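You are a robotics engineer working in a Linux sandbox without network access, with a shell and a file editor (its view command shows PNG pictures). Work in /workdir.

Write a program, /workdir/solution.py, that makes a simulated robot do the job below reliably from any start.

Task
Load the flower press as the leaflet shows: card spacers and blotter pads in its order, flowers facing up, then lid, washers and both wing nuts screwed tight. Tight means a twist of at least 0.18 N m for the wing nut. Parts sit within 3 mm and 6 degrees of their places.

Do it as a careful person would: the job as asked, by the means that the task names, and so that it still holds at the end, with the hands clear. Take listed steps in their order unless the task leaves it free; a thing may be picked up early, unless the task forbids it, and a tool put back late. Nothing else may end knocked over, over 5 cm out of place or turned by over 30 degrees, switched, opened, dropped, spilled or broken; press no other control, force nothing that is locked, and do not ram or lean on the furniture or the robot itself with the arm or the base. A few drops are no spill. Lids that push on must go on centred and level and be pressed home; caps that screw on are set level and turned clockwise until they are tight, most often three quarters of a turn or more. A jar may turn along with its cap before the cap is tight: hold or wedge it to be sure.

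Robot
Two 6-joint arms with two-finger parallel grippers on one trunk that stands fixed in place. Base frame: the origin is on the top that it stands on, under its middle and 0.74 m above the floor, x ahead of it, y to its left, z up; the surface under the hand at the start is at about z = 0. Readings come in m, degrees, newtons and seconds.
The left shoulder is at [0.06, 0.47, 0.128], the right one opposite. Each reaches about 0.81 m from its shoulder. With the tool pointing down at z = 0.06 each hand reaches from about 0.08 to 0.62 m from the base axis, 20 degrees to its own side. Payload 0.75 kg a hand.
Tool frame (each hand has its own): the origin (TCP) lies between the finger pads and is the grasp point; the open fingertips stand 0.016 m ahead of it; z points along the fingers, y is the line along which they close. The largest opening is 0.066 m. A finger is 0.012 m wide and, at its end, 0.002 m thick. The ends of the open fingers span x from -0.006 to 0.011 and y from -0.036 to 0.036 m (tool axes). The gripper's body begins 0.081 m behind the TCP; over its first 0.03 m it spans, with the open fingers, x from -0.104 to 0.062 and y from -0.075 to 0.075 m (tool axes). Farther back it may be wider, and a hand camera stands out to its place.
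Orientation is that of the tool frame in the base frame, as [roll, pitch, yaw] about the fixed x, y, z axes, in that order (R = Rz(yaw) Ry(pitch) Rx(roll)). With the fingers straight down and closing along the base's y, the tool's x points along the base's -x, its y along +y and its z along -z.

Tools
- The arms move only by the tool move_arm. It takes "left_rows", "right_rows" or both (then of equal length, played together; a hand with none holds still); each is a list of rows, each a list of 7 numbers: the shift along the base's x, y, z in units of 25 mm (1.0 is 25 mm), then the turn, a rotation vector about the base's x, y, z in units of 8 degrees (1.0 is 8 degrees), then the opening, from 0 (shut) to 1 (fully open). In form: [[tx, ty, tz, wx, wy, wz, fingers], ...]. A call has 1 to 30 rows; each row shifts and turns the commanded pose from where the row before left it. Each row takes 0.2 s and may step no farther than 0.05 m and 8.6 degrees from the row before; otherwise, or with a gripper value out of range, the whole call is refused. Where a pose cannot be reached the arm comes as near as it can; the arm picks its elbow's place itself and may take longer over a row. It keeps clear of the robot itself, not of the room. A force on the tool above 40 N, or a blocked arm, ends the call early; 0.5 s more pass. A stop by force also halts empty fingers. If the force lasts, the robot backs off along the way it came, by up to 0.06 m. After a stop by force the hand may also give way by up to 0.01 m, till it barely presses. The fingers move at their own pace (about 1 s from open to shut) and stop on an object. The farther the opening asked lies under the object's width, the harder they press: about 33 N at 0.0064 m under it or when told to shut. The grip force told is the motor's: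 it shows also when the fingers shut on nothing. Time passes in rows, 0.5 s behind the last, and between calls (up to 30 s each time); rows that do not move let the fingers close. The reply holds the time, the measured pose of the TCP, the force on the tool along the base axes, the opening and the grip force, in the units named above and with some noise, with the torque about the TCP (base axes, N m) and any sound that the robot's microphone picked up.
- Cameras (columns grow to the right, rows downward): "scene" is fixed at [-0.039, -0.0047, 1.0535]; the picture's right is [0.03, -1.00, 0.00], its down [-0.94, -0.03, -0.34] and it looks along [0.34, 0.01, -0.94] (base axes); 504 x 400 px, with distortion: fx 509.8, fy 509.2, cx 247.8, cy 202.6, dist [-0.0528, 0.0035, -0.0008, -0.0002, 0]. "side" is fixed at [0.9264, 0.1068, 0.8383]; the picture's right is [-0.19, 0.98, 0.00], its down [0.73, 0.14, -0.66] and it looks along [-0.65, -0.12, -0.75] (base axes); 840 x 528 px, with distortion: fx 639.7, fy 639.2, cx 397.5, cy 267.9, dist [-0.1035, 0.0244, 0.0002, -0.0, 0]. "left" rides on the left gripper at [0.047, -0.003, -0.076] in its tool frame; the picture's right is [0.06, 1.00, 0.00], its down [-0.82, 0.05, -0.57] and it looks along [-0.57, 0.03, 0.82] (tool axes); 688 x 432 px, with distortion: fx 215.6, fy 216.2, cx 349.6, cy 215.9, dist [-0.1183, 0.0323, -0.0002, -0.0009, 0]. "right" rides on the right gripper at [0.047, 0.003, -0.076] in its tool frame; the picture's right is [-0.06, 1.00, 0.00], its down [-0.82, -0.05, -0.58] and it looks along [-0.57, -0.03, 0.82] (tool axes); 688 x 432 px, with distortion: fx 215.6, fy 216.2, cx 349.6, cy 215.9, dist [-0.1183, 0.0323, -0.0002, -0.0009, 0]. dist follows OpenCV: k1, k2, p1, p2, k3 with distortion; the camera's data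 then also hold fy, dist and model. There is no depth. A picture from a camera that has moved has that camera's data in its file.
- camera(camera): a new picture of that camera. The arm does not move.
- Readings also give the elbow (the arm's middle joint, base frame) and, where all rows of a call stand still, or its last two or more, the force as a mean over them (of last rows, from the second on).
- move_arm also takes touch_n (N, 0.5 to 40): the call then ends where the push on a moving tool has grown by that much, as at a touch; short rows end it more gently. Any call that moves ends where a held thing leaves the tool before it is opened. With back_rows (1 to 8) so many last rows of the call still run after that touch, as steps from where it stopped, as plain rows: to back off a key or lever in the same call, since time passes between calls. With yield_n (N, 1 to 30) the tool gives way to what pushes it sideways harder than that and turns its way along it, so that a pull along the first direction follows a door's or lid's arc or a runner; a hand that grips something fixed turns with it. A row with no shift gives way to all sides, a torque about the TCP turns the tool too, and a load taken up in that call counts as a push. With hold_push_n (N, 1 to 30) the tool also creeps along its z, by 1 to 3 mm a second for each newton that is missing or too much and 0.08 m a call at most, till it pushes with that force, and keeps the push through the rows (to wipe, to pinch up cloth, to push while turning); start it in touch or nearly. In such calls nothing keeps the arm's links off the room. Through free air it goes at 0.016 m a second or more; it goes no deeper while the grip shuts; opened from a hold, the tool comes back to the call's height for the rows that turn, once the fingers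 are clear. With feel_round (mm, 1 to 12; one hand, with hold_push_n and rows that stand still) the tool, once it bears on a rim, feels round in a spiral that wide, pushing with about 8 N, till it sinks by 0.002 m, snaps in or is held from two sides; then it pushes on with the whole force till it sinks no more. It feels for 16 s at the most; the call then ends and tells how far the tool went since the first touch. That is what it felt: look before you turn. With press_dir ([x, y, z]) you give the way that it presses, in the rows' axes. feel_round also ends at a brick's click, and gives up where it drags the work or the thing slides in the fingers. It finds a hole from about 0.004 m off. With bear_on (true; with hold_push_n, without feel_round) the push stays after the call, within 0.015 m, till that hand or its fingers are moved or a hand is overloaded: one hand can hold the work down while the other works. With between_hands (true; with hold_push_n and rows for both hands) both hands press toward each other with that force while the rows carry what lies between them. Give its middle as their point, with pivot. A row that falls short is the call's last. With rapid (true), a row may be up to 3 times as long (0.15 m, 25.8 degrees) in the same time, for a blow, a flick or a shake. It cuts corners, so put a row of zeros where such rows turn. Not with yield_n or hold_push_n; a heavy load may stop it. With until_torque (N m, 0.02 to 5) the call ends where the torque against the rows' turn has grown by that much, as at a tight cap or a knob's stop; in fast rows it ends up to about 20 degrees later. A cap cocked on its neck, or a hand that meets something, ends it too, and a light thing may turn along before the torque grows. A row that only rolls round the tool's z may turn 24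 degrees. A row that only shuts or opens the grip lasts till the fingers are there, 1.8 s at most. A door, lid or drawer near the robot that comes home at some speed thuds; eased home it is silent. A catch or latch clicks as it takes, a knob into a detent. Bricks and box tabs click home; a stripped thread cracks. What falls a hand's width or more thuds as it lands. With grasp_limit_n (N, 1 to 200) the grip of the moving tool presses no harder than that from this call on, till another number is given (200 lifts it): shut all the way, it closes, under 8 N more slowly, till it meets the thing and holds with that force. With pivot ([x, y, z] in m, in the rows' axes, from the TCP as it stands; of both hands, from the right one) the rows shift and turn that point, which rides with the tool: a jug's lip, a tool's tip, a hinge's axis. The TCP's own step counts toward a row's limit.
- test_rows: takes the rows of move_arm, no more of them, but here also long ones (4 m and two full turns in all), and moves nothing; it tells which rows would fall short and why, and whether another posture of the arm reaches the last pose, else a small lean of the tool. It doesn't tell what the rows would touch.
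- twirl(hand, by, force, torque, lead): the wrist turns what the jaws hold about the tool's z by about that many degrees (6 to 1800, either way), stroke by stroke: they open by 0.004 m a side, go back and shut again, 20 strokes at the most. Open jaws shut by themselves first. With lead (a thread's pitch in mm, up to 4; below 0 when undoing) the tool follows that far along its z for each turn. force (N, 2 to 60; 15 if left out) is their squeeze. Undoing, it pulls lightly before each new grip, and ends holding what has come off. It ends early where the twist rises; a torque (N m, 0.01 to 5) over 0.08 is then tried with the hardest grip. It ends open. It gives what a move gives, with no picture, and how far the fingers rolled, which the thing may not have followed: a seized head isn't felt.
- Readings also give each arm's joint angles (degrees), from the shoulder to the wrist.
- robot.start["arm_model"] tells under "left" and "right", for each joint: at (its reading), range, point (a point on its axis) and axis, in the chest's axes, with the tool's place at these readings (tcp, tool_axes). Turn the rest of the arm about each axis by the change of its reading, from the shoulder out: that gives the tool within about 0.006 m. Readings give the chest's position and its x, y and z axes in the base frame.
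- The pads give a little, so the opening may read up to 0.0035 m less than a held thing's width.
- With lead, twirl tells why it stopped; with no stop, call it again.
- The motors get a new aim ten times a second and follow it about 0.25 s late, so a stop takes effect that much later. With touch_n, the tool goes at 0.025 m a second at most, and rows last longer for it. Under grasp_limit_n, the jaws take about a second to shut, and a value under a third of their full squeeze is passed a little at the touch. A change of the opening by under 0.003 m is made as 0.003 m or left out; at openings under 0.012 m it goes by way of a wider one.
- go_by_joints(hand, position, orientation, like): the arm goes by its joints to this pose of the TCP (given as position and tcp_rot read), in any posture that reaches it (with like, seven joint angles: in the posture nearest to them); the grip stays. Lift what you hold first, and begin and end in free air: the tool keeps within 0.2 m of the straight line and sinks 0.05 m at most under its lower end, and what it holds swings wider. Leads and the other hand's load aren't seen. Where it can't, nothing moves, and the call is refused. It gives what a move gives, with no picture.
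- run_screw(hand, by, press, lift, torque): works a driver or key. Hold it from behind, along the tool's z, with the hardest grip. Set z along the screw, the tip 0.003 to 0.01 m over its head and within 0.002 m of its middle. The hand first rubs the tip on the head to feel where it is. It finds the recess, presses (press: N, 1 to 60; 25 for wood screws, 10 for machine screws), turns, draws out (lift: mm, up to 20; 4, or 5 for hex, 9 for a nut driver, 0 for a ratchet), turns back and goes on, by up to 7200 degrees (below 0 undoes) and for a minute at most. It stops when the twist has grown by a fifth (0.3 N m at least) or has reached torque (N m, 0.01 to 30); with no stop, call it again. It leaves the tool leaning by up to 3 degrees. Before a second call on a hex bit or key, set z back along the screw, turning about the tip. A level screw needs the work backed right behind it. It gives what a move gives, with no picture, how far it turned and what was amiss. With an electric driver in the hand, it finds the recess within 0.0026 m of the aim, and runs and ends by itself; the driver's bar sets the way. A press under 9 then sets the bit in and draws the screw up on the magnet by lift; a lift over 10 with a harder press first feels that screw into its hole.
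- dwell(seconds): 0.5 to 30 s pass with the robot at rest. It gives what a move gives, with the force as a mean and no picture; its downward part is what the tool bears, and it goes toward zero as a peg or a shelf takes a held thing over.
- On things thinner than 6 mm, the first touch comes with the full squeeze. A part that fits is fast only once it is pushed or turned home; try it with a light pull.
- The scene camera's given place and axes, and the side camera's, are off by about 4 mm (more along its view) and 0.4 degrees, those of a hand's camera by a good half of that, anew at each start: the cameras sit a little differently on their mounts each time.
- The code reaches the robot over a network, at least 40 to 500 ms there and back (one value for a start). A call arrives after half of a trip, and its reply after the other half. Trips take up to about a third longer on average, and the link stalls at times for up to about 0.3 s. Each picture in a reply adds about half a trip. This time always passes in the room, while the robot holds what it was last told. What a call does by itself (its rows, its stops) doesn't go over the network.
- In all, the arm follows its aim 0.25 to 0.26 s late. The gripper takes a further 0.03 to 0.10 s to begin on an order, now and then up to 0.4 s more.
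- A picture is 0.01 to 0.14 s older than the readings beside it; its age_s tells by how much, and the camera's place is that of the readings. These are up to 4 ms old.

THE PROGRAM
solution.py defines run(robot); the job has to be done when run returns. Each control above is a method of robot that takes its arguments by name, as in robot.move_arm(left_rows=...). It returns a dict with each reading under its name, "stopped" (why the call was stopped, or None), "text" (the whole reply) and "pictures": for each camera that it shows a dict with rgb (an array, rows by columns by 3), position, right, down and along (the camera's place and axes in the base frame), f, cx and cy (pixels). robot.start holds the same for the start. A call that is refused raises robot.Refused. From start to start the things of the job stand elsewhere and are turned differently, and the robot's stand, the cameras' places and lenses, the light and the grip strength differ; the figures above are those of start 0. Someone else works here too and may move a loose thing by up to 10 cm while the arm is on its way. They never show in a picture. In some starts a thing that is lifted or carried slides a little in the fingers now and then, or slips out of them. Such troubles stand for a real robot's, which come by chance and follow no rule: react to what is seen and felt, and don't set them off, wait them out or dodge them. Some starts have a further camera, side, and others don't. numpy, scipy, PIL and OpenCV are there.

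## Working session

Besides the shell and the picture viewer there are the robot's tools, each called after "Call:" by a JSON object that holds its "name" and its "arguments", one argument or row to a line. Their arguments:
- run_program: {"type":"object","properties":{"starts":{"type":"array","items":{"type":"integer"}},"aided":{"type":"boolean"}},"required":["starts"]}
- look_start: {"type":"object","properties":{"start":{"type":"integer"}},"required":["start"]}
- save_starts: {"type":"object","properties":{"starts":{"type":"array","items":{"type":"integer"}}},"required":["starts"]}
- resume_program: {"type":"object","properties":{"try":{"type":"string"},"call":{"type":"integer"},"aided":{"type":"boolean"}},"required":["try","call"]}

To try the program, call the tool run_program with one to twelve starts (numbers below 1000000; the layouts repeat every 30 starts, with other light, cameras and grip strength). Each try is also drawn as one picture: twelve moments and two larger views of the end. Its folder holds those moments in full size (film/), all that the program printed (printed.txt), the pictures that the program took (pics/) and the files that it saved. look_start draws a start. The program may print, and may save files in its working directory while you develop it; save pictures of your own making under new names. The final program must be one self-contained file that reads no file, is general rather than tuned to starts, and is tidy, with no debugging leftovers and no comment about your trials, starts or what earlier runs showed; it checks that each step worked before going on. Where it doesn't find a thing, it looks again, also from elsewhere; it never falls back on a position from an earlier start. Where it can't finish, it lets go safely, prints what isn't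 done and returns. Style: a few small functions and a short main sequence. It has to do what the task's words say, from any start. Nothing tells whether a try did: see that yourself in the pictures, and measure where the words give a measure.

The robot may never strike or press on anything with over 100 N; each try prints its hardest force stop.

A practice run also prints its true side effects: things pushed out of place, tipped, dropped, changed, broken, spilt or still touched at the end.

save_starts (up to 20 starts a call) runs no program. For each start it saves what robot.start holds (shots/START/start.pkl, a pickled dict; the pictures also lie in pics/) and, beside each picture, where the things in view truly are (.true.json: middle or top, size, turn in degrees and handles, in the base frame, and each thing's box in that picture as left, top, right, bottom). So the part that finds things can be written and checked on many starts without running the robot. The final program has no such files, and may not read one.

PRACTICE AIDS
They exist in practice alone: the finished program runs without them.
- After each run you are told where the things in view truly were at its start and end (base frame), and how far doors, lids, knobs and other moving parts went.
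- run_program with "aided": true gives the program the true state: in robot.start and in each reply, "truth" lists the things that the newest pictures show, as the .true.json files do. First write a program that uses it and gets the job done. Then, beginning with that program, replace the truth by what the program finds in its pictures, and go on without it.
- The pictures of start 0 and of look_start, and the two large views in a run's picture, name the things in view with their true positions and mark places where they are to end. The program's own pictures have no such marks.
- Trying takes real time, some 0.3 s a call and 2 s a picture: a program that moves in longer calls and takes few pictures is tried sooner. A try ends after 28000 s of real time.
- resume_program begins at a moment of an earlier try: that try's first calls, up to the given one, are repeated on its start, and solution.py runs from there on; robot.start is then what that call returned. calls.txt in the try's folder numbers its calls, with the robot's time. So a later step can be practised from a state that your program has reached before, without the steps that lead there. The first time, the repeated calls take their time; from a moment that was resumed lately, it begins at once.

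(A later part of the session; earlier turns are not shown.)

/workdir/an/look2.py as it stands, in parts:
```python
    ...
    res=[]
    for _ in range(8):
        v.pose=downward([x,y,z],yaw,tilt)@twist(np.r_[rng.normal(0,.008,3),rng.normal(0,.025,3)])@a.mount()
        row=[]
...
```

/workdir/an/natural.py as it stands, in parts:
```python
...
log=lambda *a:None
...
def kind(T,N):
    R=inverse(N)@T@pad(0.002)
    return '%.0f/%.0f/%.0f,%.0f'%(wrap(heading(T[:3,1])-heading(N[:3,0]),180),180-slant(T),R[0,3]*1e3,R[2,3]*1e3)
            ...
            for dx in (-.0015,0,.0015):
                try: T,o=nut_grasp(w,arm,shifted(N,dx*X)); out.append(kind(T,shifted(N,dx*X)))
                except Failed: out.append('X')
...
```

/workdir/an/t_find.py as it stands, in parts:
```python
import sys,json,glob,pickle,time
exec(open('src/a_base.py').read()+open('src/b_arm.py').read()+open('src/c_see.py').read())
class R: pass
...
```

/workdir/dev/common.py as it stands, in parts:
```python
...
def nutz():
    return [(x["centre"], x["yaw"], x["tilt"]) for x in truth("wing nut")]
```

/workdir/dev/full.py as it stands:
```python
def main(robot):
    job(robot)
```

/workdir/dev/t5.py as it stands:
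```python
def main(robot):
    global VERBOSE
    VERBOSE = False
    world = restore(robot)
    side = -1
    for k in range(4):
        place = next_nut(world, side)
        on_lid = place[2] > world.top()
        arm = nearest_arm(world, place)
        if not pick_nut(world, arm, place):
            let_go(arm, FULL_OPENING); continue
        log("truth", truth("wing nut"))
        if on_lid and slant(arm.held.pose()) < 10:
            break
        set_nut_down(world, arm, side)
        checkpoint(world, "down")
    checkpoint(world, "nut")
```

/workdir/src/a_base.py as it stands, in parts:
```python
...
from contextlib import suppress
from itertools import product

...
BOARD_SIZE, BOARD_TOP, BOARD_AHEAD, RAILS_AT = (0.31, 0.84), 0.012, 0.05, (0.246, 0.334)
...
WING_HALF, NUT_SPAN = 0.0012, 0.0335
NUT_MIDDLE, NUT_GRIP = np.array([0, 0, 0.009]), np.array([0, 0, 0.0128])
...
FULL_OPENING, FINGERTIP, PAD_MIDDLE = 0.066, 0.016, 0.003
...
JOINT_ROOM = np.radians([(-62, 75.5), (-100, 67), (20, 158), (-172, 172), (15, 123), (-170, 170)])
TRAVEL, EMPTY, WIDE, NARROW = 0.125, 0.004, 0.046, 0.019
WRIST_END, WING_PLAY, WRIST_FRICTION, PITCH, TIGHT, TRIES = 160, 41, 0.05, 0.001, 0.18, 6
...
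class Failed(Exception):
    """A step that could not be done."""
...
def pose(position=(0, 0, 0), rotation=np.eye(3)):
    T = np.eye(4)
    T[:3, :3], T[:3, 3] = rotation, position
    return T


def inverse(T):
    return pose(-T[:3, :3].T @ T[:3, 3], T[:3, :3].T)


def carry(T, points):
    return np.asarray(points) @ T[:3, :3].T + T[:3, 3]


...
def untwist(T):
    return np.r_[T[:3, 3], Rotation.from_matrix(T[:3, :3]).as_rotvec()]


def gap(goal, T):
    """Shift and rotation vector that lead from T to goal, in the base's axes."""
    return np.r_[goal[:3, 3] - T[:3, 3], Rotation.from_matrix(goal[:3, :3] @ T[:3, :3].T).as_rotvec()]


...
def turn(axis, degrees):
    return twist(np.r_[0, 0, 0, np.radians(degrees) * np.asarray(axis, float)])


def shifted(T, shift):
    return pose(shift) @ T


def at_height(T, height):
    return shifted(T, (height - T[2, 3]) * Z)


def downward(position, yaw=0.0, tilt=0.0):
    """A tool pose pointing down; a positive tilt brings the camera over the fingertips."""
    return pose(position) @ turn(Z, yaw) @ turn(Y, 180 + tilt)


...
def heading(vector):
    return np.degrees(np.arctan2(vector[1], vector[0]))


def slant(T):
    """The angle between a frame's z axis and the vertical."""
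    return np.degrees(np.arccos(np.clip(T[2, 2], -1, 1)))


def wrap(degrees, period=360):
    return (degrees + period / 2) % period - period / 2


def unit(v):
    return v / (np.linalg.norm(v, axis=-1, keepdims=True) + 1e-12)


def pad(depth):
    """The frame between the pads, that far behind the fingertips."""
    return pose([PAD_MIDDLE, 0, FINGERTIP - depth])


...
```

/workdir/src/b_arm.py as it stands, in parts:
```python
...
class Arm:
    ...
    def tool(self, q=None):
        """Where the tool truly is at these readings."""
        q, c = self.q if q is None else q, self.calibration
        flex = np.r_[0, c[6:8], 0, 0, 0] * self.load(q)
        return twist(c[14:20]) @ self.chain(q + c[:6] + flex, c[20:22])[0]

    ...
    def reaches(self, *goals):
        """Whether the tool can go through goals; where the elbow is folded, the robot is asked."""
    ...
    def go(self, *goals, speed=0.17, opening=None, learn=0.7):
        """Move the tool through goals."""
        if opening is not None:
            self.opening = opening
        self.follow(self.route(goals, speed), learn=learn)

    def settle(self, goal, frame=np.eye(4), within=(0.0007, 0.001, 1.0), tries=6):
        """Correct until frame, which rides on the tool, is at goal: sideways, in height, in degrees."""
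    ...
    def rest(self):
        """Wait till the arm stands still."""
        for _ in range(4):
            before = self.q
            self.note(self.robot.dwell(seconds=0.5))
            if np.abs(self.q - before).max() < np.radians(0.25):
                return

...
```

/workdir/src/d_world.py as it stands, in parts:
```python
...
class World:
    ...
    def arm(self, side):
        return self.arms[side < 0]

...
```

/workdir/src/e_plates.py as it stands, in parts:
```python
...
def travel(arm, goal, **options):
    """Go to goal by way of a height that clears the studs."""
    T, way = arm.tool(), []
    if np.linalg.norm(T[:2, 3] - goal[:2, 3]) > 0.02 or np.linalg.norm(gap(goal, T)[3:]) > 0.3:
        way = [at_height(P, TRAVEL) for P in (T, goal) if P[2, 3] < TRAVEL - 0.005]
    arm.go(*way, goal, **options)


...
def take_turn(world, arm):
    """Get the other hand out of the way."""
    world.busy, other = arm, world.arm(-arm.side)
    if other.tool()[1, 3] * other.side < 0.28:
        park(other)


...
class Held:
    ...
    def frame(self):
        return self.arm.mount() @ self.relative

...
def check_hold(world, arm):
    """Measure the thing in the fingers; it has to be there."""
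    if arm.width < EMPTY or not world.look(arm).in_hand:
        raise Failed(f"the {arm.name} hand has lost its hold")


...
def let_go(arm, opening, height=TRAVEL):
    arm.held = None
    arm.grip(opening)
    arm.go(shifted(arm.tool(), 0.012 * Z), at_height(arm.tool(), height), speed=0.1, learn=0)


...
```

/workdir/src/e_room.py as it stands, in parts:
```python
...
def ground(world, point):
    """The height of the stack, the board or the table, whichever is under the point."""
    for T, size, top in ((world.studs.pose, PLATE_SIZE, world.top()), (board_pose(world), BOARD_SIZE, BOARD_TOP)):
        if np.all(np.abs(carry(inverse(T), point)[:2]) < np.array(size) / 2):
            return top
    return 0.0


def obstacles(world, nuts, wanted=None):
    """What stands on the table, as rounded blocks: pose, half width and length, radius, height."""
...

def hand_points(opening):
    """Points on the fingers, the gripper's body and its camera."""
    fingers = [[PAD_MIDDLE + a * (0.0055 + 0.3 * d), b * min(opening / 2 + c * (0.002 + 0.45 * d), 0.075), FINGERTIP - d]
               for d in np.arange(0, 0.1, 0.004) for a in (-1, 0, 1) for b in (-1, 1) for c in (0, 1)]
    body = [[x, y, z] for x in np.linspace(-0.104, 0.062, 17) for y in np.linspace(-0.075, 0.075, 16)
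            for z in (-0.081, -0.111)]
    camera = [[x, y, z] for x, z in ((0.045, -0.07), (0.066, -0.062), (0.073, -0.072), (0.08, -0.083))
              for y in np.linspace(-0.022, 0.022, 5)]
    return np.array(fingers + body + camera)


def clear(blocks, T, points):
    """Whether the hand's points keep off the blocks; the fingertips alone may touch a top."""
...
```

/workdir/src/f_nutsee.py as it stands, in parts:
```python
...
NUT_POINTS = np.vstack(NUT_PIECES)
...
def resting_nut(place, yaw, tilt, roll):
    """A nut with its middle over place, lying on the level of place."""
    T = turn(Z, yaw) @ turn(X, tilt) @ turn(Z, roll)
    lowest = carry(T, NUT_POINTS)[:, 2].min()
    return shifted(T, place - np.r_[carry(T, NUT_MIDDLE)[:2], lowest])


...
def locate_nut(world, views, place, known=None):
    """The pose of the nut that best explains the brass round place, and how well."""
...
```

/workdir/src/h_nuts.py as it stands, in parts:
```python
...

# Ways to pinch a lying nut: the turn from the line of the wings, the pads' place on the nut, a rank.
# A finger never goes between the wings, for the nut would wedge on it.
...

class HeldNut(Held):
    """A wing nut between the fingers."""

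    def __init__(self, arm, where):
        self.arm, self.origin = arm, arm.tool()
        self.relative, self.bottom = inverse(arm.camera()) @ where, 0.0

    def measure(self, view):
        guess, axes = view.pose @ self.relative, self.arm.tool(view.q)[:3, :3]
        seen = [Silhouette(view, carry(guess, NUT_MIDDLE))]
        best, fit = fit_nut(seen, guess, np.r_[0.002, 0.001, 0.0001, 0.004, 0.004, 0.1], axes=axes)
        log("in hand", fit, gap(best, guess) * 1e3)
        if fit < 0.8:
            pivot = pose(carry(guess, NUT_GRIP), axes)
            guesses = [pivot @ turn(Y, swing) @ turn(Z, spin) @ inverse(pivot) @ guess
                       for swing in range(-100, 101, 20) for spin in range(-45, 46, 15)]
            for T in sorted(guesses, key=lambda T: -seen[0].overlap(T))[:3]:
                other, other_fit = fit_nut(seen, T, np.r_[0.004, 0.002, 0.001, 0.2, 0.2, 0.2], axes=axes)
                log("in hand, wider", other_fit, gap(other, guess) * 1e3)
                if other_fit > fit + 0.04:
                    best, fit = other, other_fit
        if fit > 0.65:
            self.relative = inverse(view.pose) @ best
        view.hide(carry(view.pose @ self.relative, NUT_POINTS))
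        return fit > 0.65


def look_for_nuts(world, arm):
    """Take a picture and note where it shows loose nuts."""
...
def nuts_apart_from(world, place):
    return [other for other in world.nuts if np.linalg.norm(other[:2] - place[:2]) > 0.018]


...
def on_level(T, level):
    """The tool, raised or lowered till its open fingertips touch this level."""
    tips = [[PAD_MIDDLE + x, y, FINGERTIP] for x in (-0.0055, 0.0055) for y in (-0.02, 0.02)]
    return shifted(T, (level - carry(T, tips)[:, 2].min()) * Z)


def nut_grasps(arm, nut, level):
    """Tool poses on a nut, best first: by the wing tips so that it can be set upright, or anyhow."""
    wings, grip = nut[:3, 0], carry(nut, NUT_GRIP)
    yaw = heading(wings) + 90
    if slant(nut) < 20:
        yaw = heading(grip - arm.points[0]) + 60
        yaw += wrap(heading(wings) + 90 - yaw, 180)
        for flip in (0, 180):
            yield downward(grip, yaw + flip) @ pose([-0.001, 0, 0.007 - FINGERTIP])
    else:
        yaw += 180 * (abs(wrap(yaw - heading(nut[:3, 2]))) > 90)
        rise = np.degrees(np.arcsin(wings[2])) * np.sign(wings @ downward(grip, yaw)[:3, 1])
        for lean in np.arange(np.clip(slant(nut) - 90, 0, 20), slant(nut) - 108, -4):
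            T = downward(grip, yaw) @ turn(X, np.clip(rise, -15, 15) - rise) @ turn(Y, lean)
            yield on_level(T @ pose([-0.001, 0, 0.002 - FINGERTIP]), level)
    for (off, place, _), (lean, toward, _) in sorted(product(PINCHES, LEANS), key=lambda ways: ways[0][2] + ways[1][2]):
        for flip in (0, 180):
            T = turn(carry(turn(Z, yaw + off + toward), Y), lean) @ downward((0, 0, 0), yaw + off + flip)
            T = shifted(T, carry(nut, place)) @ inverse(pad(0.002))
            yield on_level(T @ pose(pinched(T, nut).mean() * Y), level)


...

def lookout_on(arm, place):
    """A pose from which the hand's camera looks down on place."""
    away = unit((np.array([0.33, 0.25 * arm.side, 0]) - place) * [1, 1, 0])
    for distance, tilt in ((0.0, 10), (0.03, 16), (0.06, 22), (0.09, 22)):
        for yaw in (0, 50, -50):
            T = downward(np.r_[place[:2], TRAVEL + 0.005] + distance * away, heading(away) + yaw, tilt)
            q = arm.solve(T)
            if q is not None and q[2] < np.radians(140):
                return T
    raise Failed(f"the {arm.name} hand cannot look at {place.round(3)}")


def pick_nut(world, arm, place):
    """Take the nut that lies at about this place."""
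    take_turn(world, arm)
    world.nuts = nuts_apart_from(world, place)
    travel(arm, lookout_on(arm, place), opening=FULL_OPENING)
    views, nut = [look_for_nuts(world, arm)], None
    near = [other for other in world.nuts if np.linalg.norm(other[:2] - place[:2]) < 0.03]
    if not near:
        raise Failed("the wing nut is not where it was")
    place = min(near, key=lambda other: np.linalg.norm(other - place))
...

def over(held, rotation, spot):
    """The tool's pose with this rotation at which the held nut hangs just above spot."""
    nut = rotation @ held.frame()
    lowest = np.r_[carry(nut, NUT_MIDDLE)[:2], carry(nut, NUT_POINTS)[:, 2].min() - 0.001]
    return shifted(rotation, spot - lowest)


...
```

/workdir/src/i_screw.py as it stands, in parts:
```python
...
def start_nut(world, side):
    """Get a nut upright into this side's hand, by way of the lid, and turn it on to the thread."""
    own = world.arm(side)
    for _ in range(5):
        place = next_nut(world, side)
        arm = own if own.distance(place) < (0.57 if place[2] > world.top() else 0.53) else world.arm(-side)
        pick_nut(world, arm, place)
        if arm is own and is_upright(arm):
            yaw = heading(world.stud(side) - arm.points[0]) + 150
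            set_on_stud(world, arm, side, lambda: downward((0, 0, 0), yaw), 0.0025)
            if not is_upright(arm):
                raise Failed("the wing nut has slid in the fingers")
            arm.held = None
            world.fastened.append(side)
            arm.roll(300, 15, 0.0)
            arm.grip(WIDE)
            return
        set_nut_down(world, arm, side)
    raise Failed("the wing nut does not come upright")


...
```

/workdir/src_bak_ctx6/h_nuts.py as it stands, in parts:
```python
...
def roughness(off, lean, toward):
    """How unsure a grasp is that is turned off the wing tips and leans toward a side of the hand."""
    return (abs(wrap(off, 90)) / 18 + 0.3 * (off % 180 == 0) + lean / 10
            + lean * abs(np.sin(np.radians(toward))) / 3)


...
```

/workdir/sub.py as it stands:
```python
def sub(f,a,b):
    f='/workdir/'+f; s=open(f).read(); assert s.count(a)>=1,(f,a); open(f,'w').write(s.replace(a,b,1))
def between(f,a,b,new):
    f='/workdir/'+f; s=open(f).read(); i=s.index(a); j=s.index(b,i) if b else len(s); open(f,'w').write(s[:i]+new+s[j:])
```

```bash
cd /workdir; python3 - <<'E'
from sub import *
between('src/h_nuts.py','# Ways to pinch a lying nut','class HeldNut','''# Ways to get at a lying nut, each with a rank of its roughness. Pinches and cages: the turn from the
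# line of the wings, and the pads' height on the nut. Leans: how far, and to which side of the hand.
PINCHES = [(off, height, rank + abs(off) / 18) for off in (0, -20, 20)
           for height, rank in ((0.012, 0.0), (0.009, 0.6), (0.007, 1.6))]
CAGES = [(90 + off, 0.009, abs(off) / 12) for off in (0, -15, 15)]
LEANS = [(0, 0, 0.0)] + [(lean, toward, lean / 10 + lean * abs(np.sin(np.radians(toward))) / 3)
                         for lean in (8, 15, 22, 30) for toward in (0, 180, 30, 150, -30, -150)]


''')
between('src/h_nuts.py','def nut_grasps(','def lookout_on','''def tip_grasps(arm, nut, level):
    """Tool poses on a nut's wing tips from which it can be set upright, best first."""
    wings, grip = nut[:3, 0], carry(nut, NUT_GRIP)
    yaw = heading(wings) + 90
    if slant(nut) < 20:
        usual = heading(grip - arm.points[0]) + 60
        for flip in (0, 180):
            yield downward(grip, usual + wrap(yaw - usual, 180) + flip) @ pose([-0.001, 0, 0.007 - FINGERTIP])
        return
    yaw += 180 * (abs(wrap(yaw - heading(nut[:3, 2]))) > 90)
    rise = np.degrees(np.arcsin(wings[2])) * np.sign(wings @ downward(grip, yaw)[:3, 1])
    for askew, lean in product((15, 9), np.arange(np.clip(slant(nut) - 90, 0, 20), slant(nut) - 108, -4)):
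        T = downward(grip, yaw) @ turn(X, np.clip(rise, -askew, askew) - rise) @ turn(Y, lean)
        yield on_level(T @ pose([-0.001, 0, 0.002 - FINGERTIP]), level)


def rough_grasps(nut, level, ways):
    """Tool poses with the fingers on either side of a nut, the least rough first."""
    yaw = heading(nut[:3, 0]) + 90
    for (off, height, _), (lean, toward, _) in sorted(product(ways, LEANS), key=lambda way: way[0][2] + way[1][2]):
        for flip in (0, 180):
            T = turn(carry(turn(Z, yaw + off + toward), Y), lean) @ downward((0, 0, 0), yaw + off + flip)
            T = shifted(T, carry(nut, height * Z)) @ inverse(pad(0.002))
            yield on_level(T @ pose(across(T, nut).mean() * Y), level)


def across(T, nut):
    """From where to where the nut reaches along the line that the fingers close on."""
    places = carry(inverse(T) @ nut, NUT_POINTS)[:, 1]
    return np.array([places.min(), places.max()])


def with_room(arm, blocks, nut, grasps, spare=0.009):
    """Those of the grasps that the hand has room and reach for, each with its opening."""
    for T in grasps:
        opening = np.ptp(across(T, nut)) + spare
        if clear(blocks, T, hand_points(opening)) and arm.reaches(at_height(T, TRAVEL), T):
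            yield T, opening


def slides(arm, blocks, nut, level):
    """Shifts, and turns after them, that bring a hemmed-in nut to where it is easy to take."""
    middle = carry(nut, NUT_MIDDLE)
    for distance, spin, direction in product((0.02, 0.035, 0.05), (0, 45, -45, 90, -90), range(0, 360, 45)):
        shift = pose(distance * carry(turn(Z, direction), X))
        turned = shift @ pose(middle) @ turn(Z, spin) @ pose(-middle)
        axis = turned[:3, :3] @ nut[:3, 2]
        end = resting_nut(np.r_[carry(turned, middle)[:2], level], heading(axis) + 90, max(slant(nut), 98), 0)
        way = [shifted(nut, share * shift[:3, 3] + 0.002 * Z) for share in (0.5, 0.75, 1)]
        if (all(clear(blocks, T, NUT_POINTS) for T in (*way, shifted(end, 0.002 * Z)))
                and any(with_room(arm, blocks, end, tip_grasps(arm, end, level), 0.022))):
            yield shift, turned


def nut_grasp(world, arm, nut):
    """A grasp and its opening; where the wing tips cannot be got at, a cage and the poses that slide the nut."""
    middle = carry(nut, NUT_MIDDLE)
    blocks, level = obstacles(world, nuts_apart_from(world, middle)), ground(world, middle)
    for T, opening in with_room(arm, blocks, nut, [*tip_grasps(arm, nut, level), *rough_grasps(nut, level, PINCHES)]):
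        return T, opening, []
    for moves in slides(arm, blocks, nut, level):
        for T, opening in with_room(arm, blocks, nut, rough_grasps(nut, level, CAGES)):
            way = [move @ T for move in moves]
            if all(clear(blocks, P, hand_points(opening)) for P in way) and arm.reaches(at_height(way[-1], TRAVEL), *way):
                return T, opening, way
    raise Failed("there is no room to grasp a wing nut")


''')
between('src/h_nuts.py','def pick_nut(','def over(','''def reach_nut(world, arm, place):
    """Bring the open fingers down round the nut at about this place; its pose and what nut_grasp tells."""
    take_turn(world, arm)
    world.nuts = nuts_apart_from(world, place)
    travel(arm, lookout_on(arm, place), opening=FULL_OPENING)
    views, nut = [look_for_nuts(world, arm)], None
    near = [other for other in world.nuts if np.linalg.norm(other[:2] - place[:2]) < 0.03]
    if not near:
        raise Failed("the wing nut is not where it was")
    place = min(near, key=lambda other: np.linalg.norm(other - place))
    for height in (0.04, 0.014, None):
        nut, fit = locate_nut(world, views, place, nut)
        place = carry(nut, NUT_MIDDLE)
        log("nut", place * 1e3, "tilt", slant(nut), "axis", heading(nut[:3, 2]), "roll", np.degrees(np.arcsin(nut[2, 0])), "fit", fit, nutz())
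        if fit < (0.6 if len(views) > 1 else 0.4):
            raise Failed("the wing nut cannot be made out")
        grasp, opening, slide = nut_grasp(world, arm, nut)
        if height:
            travel(arm, at_height(grasp, min(grasp[2, 3] + height, TRAVEL)), opening=opening, speed=0.12)
            views.append(look_for_nuts(world, arm))
    log("grasp yaw", heading(grasp[:3, 1]) - 90, "lean", 180 - slant(grasp), "opening", opening)
    travel(arm, shifted(grasp, 0.006 * Z), opening=opening, speed=0.06)
    arm.settle(shifted(grasp, 0.006 * Z), within=(0.0012, 0.001, 1.0), tries=4)
    arm.go(shifted(grasp, -0.0015 * (slant(nut) > 20 and not slide) * Z), speed=0.03, learn=0)
    world.nuts = nuts_apart_from(world, place)
    return nut, grasp, opening, slide


def pick_nut(world, arm, place):
    """Take the nut at about this place by its wing tips, or slide it into the open; whether it is taken.

    The fingers never shut on its hub, for it would wedge on the one between its wings.
    """
    nut, grasp, opening, slide = reach_nut(world, arm, place)
    if slide:
        arm.grip(CAGE)
        log("gripped nut", arm.width, "slide", gap(slide[-1], grasp) * 1e3)
        arm.go(*slide, speed=0.04, learn=0)
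        world.nuts.append(carry(slide[-1] @ inverse(grasp) @ nut, NUT_MIDDLE))
        let_go(arm, opening + 0.004)
        log("RESULT", nutz())
        return False
    arm.grip(NUT_SPAN - 0.008)
    arm.rest()
    log("gripped nut", arm.width, gap(grasp, arm.tool()) * 1e3, arm.force)
    if arm.width < NUT_SPAN - 0.005:
        raise Failed("the fingers have missed the wing nut")
    offset = carry(inverse(arm.tool()), carry(grasp, [0, 0, FINGERTIP]))[1]
    arm.held = HeldNut(arm, shifted(nut, -offset * arm.tool()[:3, 1]))
    arm.go(shifted(arm.tool(), 0.02 * Z), at_height(arm.tool(), TRAVEL), speed=0.1, opening=0.0, learn=0)
    check_hold(world, arm)
    log("holding", untwist(arm.held.frame())[:3] * 1e3, "tilt", 180 - slant(arm.held.frame()), nutz())
    return True


''')
sub('src/a_base.py','TRAVEL, EMPTY, WIDE, NARROW = 0.125, 0.004, 0.046, 0.019','TRAVEL, EMPTY, WIDE, NARROW, CAGE = 0.125, 0.004, 0.046, 0.019, 0.0145')
sub('src/i_screw.py','''    for _ in range(5):
        place = next_nut''','''    for _ in range(8):
        place = next_nut''')
sub('src/i_screw.py','''        pick_nut(world, arm, place)
''','''        if not pick_nut(world, arm, place):
            continue
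''')
sub('an/natural.py','''T,o=nut_grasp(w,arm,shifted(N,dx*X)); out.append(kind(T,shifted(N,dx*X)))''','''T,o,sl=nut_grasp(w,arm,shifted(N,dx*X)); out.append(kind(T,shifted(N,dx*X))+('>%.0f,%.0f,%.0f'%(*gap(sl[0],T)[:2]*1e3,np.degrees(gap(sl[1],T)[5])) if sl else ''))''')
E
python3 build.py dev/full.py; python3 an/natural.py 0 1 2 4 5 6 7 9 10 14 15 16 17 20 21 22 24 25 26 27 | grep -E '>|X|[0-9][0-9]\.[0-9]s|[2-9]\.[0-9]s|^(21|15)'
```

```text
0 [-20. 141.] 159.0 98 -15.0 l: -18/22/1,7 -17/30/1,7 90/0/1,9>-20,0,0 2.8s
2 [ -19. -350.] -121.0 98 -15.0 r: 17/30/-1,12 17/30/-1,12 17/30/-1,12 3.3s
7 [-15. 248.] -5.0 85 -25.0 l: -90/0/3,8>-20,0,45 -90/0/3,8>-20,0,45 -90/0/3,8>-20,0,-45 1.6s
9 [-17. -66.] 145.0 91 0.0 r: -21/15/2,8 -75/8/0,10>-20,0,0 -75/8/0,10>-20,0,0 1.5s
15 [ -6. -81.] 33.0 74 36.0 r: -0/19/-1,10 -0/19/-1,10 -0/19/-1,10 0.3s
15 [-53. 160.] 138.0 98 -15.0 l: 0/8/1,11 0/8/1,11 0/8/1,11 0.2s
16 [-23.  55.] 2.0 98 -15.0 l: 90/8/1,9>-14,14,45 90/8/1,9>-14,14,45 90/8/1,9>-14,14,45 2.5s
17 [-28. 106.] -172.0 98 -15.0 l: 18/22/-1,12 17/30/-1,12 90/8/1,9>0,20,90 r: -17/30/-0,9 76/15/-0,10>0,-50,-90 76/15/-0,10>0,-50,-90 16.1s
20 [-18. 253.] 144.0 115 0.0 l: -20/15/2,9 89/15/0,7>-14,14,-45 -76/15/0,9>-14,14,-45 1.9s
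21 [-7. 58.] 153.0 78 -29.0 l: X X X 25.4s
21 [ 65. 170.] 76.0 115 0.0 l: -0/20/0,11 -0/20/0,11 -0/20/0,11 0.3s
22 [ -18. -189.] -177.0 98 -15.0 r: -90/0/1,9>-20,0,0 -90/0/1,9>-20,0,0 -90/0/1,9>-20,0,0 1.4s
25 [44. 26.] 155.0 115 0.0 l: -90/8/-0,9>-14,14,90 -90/15/-0,9>-14,14,90 -90/15/-0,9>-14,14,90 5.4s
25 [ -14. -104.] 140.0 84 -25.0 r: X X X 15.4s
26 [ -18. -253.] 1.0 115 0.0 r: -89/15/-0,7>0,20,90 90/0/0,9>-14,14,90 -90/0/-0,9>-14,14,90 3.6s
27 [-25. 298.] 130.0 98 -15.0 l: 0/8/0,9 -20/8/1,12 -20/8/2,10 2.1s
```

```bash
cd /workdir; python3 - <<'E'
from sub import *
between('src/h_nuts.py','def rough_grasps(','def across(','''def rough_grasps(nut, level, ways, roughest=np.inf):
    """Tool poses with the fingers on either side of a nut, the least rough first."""
    yaw = heading(nut[:3, 0]) + 90
    ranked = sorted((way[2] + lean[2], *way[:2], *lean[:2]) for way, lean in product(ways, LEANS))
    for (rank, off, height, lean, toward), flip in product(ranked, (0, 180)):
        if rank < roughest:
            T = turn(carry(turn(Z, yaw + off + toward), Y), lean) @ downward((0, 0, 0), yaw + off + flip)
            T = shifted(T, carry(nut, height * Z)) @ inverse(pad(0.002))
            yield on_level(T @ pose(across(T, nut).mean() * Y), level)


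''')
between('src/h_nuts.py','def with_room(','def lookout_on','''def with_room(arm, blocks, nut, grasps, moves=(), spare=0.009):
    """Those grasps that the hand has room and reach for, also after these moves: (grasp, opening, moved grasps)."""
    for T in grasps:
        opening, way = np.ptp(across(T, nut)) + spare, [move @ T for move in moves]
        points = hand_points(round(opening, 3))
        if all(clear(blocks, P, points) for P in (T, *way)) and arm.reaches(at_height(T, TRAVEL), T, *way):
            yield T, opening, way


def slides(arm, blocks, nut, level):
    """Shifts, each with a turn after it, that bring a hemmed-in nut to where it is easy to take."""
    middle = carry(nut, NUT_MIDDLE)
    for distance, spin, direction in product((0.02, 0.035, 0.05), (0, 45, -45, 90, -90), range(0, 360, 45)):
        shift = pose(distance * carry(turn(Z, direction), X))
        turned = shift @ pose(middle) @ turn(Z, spin) @ pose(-middle)
        end = resting_nut(np.r_[carry(turned, middle)[:2], level], heading(nut[:3, 2]) + spin + 90, 98, 0)
        way = [shifted(nut, share * shift[:3, 3]) for share in (0.5, 1)]
        if all(clear(blocks, shifted(T, 0.002 * Z), NUT_POINTS) for T in (*way, end)):
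            if any(with_room(arm, blocks, end, islice(tip_grasps(arm, end, level), 4), spare=0.022)):
                yield shift, turned


def nut_plans(world, arm, nut):
    """What the hand can do with a nut, best first: take it, brush its wing off an edge, cage and slide it."""
    middle = carry(nut, NUT_MIDDLE)
    blocks, level = obstacles(world, nuts_apart_from(world, middle)), ground(world, middle)
    down = -np.sign(nut[2, 0]) * nut[:3, 0]
    if abs(down[2]) > 0.33 and ground(world, middle - 0.02 * down) > level:
        brush = pose(0.025 * unit(down * [1, 1, 0]))
        yield from with_room(arm, blocks, nut, rough_grasps(nut, BOARD_TOP + 0.001, PINCHES), [brush])
    yield from with_room(arm, blocks, nut, tip_grasps(arm, nut, level))
    yield from with_room(arm, blocks, nut, rough_grasps(nut, level, PINCHES, 1.6))
    cages = [plan[0] for plan in islice(with_room(arm, blocks, nut, rough_grasps(nut, level, CAGES)), 6)]
    for moves in slides(arm, blocks, nut, level) if cages else ():
        yield from with_room(arm, blocks, nut, cages, moves)
    yield from with_room(arm, blocks, nut, rough_grasps(nut, level, PINCHES))
    raise Failed("there is no room to grasp a wing nut")


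''')
sub('src/h_nuts.py','grasp, opening, slide = nut_grasp(world, arm, nut)','grasp, opening, slide = next(nut_plans(world, arm, nut))')
sub('src/h_nuts.py','its pose and what nut_grasp tells."""','its pose and the plan for it."""')
sub('src/h_nuts.py','''        arm.grip(CAGE)
''','''        arm.grip(CAGE if opening < NUT_SPAN + 0.003 else opening)
''')
sub('src/h_nuts.py','''    for askew, lean in product((15, 9), np.arange(np.clip(slant(nut) - 90, 0, 20), slant(nut) - 108, -4)):
        T = downward(grip, yaw) @ turn(X, np.clip(rise, -askew, askew) - rise) @ turn(Y, lean)''','''    for lean in np.arange(np.clip(slant(nut) - 90, 0, 20), slant(nut) - 108, -4):
        T = downward(grip, yaw) @ turn(X, np.clip(rise, -15, 15) - rise) @ turn(Y, lean)''')
sub('src/a_base.py','from itertools import product','from functools import cache\nfrom itertools import islice, product')
sub('src/e_room.py','def hand_points(opening):','@cache\ndef hand_points(opening):')
sub('an/natural.py','nut_grasp(w,arm,shifted(N,dx*X))','next(nut_plans(w,arm,shifted(N,dx*X)))')
sub('an/natural.py','gap(sl[1],T)','gap(sl[-1],T)')
sub('an/natural.py',"out.append(kind(T,shifted(N,dx*X))+","out.append(kind(T,shifted(N,dx*X))+'o%.0f'%(o*1e3)+")
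E
python3 --version; python3 build.py dev/full.py; python3 an/natural.py 0 1 2 4 5 6 7 9 10 14 15 16 17 20 21 22 24 25 26 27 | grep -E '>|X|[0-9][0-9]\.[0-9]s|[2-9]\.[0-9]s|^(21|15)'
```

```text
Python 3.13.15
0 [-20. 141.] 159.0 98 -15.0 l: 90/0/1,9o28>-20,0,0 90/0/1,9o28>-20,0,0 90/0/1,9o28>-20,0,0 0.8s
2 [ -19. -350.] -121.0 98 -15.0 r: 17/30/-1,12o43 17/30/-1,12o43 17/30/-1,12o43 6.9s
4 [-24.  44.] 42.0 98 -15.0 l: 20/0/1,13o42 20/0/1,13o42 -90/0/1,9o28>-14,14,0 r: 20/0/1,13o42 20/0/1,13o42 -90/0/1,9o28>-14,14,0 0.8s
5 [ -12. -158.] 14.0 82 26.0 r: 0/0/3,13o41>-24,-6,0 0/0/3,13o41>-24,-6,0 0/0/3,13o41>-24,-6,0 0.1s
7 [-15. 248.] -5.0 85 -25.0 l: -90/0/3,8o28>-20,0,45 -90/0/3,8o28>-20,0,45 -90/0/3,8o28>-20,0,-45 1.2s
9 [-17. -66.] 145.0 91 0.0 r: -75/0/0,10o32>-20,0,0 -75/8/0,10o32>-20,0,0 -75/8/0,10o32>-20,0,0 1.2s
10 [ -25. -345.] 130.0 98 -15.0 r: -20/22/1,12o42 -20/22/2,10o42 -20/22/2,10o42 5.2s
14 [103. 119.] 77.0 115 0.0 l: 90/8/-0,9o29>0,20,-45 90/8/0,9o29>0,20,-45 90/8/0,9o29>14,14,45 1.0s
15 [ -6. -81.] 33.0 74 36.0 r: -0/0/2,13o39>-21,-14,0 -0/0/2,13o39>-21,-14,0 -0/0/2,13o39>-21,-14,0 0.1s
15 [-53. 160.] 138.0 98 -15.0 l: 0/8/1,11o42 0/8/1,11o42 0/8/1,11o42 0.1s
16 [-23.  55.] 2.0 98 -15.0 l: 90/8/1,9o28>-14,14,45 90/8/1,9o28>-14,14,45 90/8/1,9o28>-14,14,45 1.8s
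17 [-28. 106.] -172.0 98 -15.0 l: -2/22/-1,12o40 75/8/1,10o32>0,50,90 75/8/1,10o32>0,50,90 r: -17/30/-0,9o39 X 76/15/-0,10o31>0,-50,-90 26.9s
20 [-18. 253.] 144.0 115 0.0 l: -75/8/0,10o33>-14,14,-45 89/15/0,7o29>-14,14,-45 -76/15/0,9o32>-14,14,-45 2.6s
21 [-7. 58.] 153.0 78 -29.0 l: 0/0/-2,13o40>-22,11,0 0/0/-2,13o40>-22,11,0 0/0/-2,13o40>-22,11,0 0.1s
21 [ 65. 170.] 76.0 115 0.0 l: -0/20/0,11o43 -0/20/0,11o43 -0/20/0,11o43 0.1s
22 [-27. 116.] 178.0 98 -15.0 l: 90/0/1,9o28>-14,14,0 90/0/1,9o28>-14,14,0 90/0/1,9o28>-14,14,0 0.7s
22 [ -18. -189.] -177.0 98 -15.0 r: -90/0/1,9o28>-20,0,0 -90/0/1,9o28>-20,0,0 -90/0/1,9o28>-20,0,0 0.8s
24 [ -55. -303.] 136.0 98 -15.0 r: -73/22/-0,10o33>0,50,0 73/22/-1,10o32>0,50,0 73/22/-1,10o32>0,35,0 24.8s
25 [44. 26.] 155.0 115 0.0 l: -90/8/-0,9o29>-14,14,-45 -90/8/-0,9o29>-14,14,-45 -90/15/-0,9o29>-14,14,-45 1.0s
25 [ -14. -104.] 140.0 84 -25.0 r: X X 0/15/-3,13o41>-19,16,0 4.8s
26 [ -18. -253.] 1.0 115 0.0 r: 90/0/0,9o29>-14,14,45 90/0/0,9o29>-14,14,90 -90/0/-0,9o29>-14,14,90 2.0s
27 [-25. 298.] 130.0 98 -15.0 l: -90/8/1,9o28>-14,-14,-45 -90/8/1,9o28>-14,-14,-45 -90/8/1,9o28>-14,-14,-45 4.2s
```

```bash
cd /workdir; ls; wc -l src/*.py; cat build.py; cat dev/common.py; cat dev/t_pinch.py dev/full2.py
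```

```text
an
build.py
crop.py
dev
exp_fr.py
m.png
mm.py
mont.py
pics
runs
shots
solution.py
src
src_bak_ctx4
src_bak_ctx6
start0
sub.py
t.py
tab.py
v
  154 src/a_base.py
  241 src/b_arm.py
  326 src/c_see.py
  224 src/d_world.py
  218 src/e_plates.py
   57 src/e_room.py
  137 src/f_nutsee.py
   86 src/g_washers.py
  272 src/h_nuts.py
  121 src/i_screw.py
   65 src/z_main.py
 1901 total
import sys, glob, base64, re
s = "".join(open(f).read() for f in sorted(glob.glob("/workdir/src/*.py")))
if len(sys.argv) > 1:
    s += open("/workdir/dev/common.py").read() + "\n" + open(sys.argv[1]).read()
if len(sys.argv) > 2:
    s += "\nSTATE = %r\nSTATE_N = %s\n" % (base64.b64encode(open(sys.argv[2], "rb").read()).decode(), re.findall(r"(\d+)\.pkl", sys.argv[2])[0])
compile(s, "solution.py", "exec")
open("/workdir/solution.py", "w").write(s)

# ---- development only
import pickle, time, base64, zlib, traceback
np.set_printoptions(precision=2, suppress=True, linewidth=200)
NOW = {"t": 0.0, "truth": {}, "n": 0}
def log(*a):
    NOW.setdefault("log", []).append(" ".join(map(str, ["[%d %.0f]" % (NOW["n"], NOW["t"]), *[("%.4g" % x if isinstance(x, float) else x) for x in a]])))
class Spy:
    def __init__(self, robot):
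        self.robot, self.start, self.Refused, self.calls = robot, robot.start, robot.Refused, []
        NOW["truth"] = robot.start.get("truth")
    def __getattr__(self, name):
        def call(**k):
            r = getattr(self.robot, name)(**k)
            NOW["n"] += 1
            NOW["t"] = r.get("time", NOW["t"])
            if r.get("truth"): NOW["truth"] = r["truth"]
            if r["stopped"]: log("STOP", name, r["stopped"])
            for key in r:
                if "sound" in key or "heard" in key: log("SOUND", r[key])
            NOW["reply"] = r
            self.calls.append((name, k, {a: b for a, b in r.items() if a != "pictures"}))
            return r
        return call
def truth(name):
    return [t for t in NOW["truth"] or [] if t["name"] == name]
def compare(world):
    out = []
    for p in world.present:
        c = carry(p.pose, [0, 0, -p.thickness / 2])
        ts = [t for t in NOW["all"] if t["name"] != "flower press board"]
        t = min(ts, key=lambda t: np.linalg.norm(np.array(t["centre"][:2]) - c[:2]))
        out.append("%s%s" % (p.kind[:2], np.round((c - t["centre"]) * 1e3, 1)[:2]))
    log(len(out), " ".join(out))
def checkpoint(world, name):
    robots = world.robot
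    world.robot = None
    for a in world.arms: a.robot = None
    classes = lambda o: o
    try:
        open("state_%s_%d.pkl" % (name, NOW["n"]), "wb").write(zlib.compress(pickle.dumps(flatten(world))))
    finally:
        world.robot = robots
        for a in world.arms: a.robot = robots
def flatten(o, memo=None):
    memo = {} if memo is None else memo
    if type(o).__module__ not in ("builtins", "numpy") and hasattr(o, "__dict__") and not isinstance(o, np.ndarray):
        if id(o) not in memo:
            memo[id(o)] = d = {"__c": type(o).__name__}
            d.update({k: flatten(v, memo) for k, v in o.__dict__.items() if k not in ("found", "residuals", "covariance")})
        return memo[id(o)]
    if isinstance(o, (list, tuple)): return type(o)(flatten(x, memo) for x in o)
    return o
def inflate(o, memo=None):
    memo = {} if memo is None else memo
    if isinstance(o, dict) and "__c" in o:
        if id(o) not in memo:
            c = globals()[o["__c"]]
            memo[id(o)] = x = c.__new__(c)
            x.__dict__.update({k: inflate(v, memo) for k, v in o.items() if k != "__c"})
        return memo[id(o)]
    if isinstance(o, (list, tuple)): return type(o)(inflate(x, memo) for x in o)
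    return o
def restore(robot):
    world = inflate(pickle.loads(zlib.decompress(base64.b64decode(STATE))))
    world.robot = robot
    for a in world.arms: a.robot = robot
    world.adjust(1)
    for a in world.arms: a.__dict__.setdefault("grey", None)
    world.__dict__.setdefault("tightened", []); world.__dict__.setdefault("nuts", []); world.__dict__.setdefault("fastened", [])
    NOW["n"] = STATE_N
    return world
_look = World.look
def look(self, arm, search=False, **k):
    t = time.process_time()
    view = _look(self, arm, search, **k)
    NOW.setdefault("views", []).append((NOW["n"], arm.name, view.q, view.pose, view.board))
    if VERBOSE: log("look", arm.name, " ".join("%s:%.2f/%.0f" % (p.kind[:2], s.matched, s.misfit) for p, s in view.seen.items()), "%.1fs" % (time.process_time() - t))
    return view
World.look = look
VERBOSE = False
_persist = persist
def persist(world, step, *a):
    if step.__name__ != "stack_plate" or a[0] in ("yellow", "lid") or len(world.stack) == 1: checkpoint(world, step.__name__ + "_".join(map(str, a)))
    log("STEP", step.__name__, a)
    NOW["world"] = world
    if world.stack and NOW["truth"]:
        b = truth("press base")
        if b: log("studs-base", (world.studs.pose[:2, 3] - b[0]["centre"][:2]) * 1e3, len(world.present), "cal", max(np.abs(x.calibration / Arm.SIGMA).max() for x in world.arms))
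    return _persist(world, step, *a)
job = run
def run(robot):
    robot = Spy(robot)
    NOW["all"] = NOW["truth"]
    try:
        main(robot)
    except Exception:
        log(traceback.format_exc()); print(traceback.format_exc().splitlines()[-1])
    open("log.txt", "w").write("\n".join(NOW["log"]) + "\n")
    pickle.dump((robot.calls, NOW.get("views"), {k: v for k, v in robot.start.items() if k != "pictures"}), open("calls.pkl", "wb"))
def nutz():
    return [(x["centre"], x["yaw"], x["tilt"]) for x in truth("wing nut")]
def main(robot):
    global nut_grasps, lid_poses
    world = World(robot)
    persist(world, find_press)
    world.stack.append(Part("lid", at_height(world.studs.pose, 0.071), 0.071))
    lid_poses = lambda *a: []
    usual = nut_grasps
    def wing_only(arm, nut, level):
        return (T for T in usual(arm, nut, level) if abs(T[:3, 1] @ nut[:3, 0]) < 0.5)
    seek_nuts(world)
    for place in sorted(world.nuts, key=lambda p: p[2])[:1 if robot.start.get("one") else 2]:
        arm = min(world.arms, key=lambda a: a.distance(place))
        for trial in range(2):
            nut_grasps = wing_only if trial else usual
            try:
                log("TRIAL", trial, place * 1e3)
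                pick_nut(world, arm, place)
                set_nut_down(world, arm, arm.side)
                place = world.nuts[-1]
                look_for_nuts(world, arm)
                log("RESULT", place * 1e3, nutz())
            except (Failed, robot.Refused) as trouble:
                log("SETBACK", trouble)
                back_off(world, arm)
                log("RESULT", place * 1e3, nutz())
                break
def main(robot):
    job(robot)
    world = NOW["world"]
    if len(world.tightened) == 2:
        side = world.tightened[0]
        arm = world.arm(side)
        take_turn(world, arm)
        straddle(arm, nut_on_stud(world, arm, side))
        arm.roll(20, 10, NARROW)
        out = []
        for _ in range(16):
            arm.roll(3, 2, NARROW)
            out.append((round(arm.wrist()), round(float(arm.torque[2]), 2)))
            if arm.torque[2] > 0.33: break
        log("RECHECK", out)
        arm.roll(-20, 10, WIDE)
        let_go(arm, WIDE)
        nut_on_stud(world, arm, side)
        park(arm)
```

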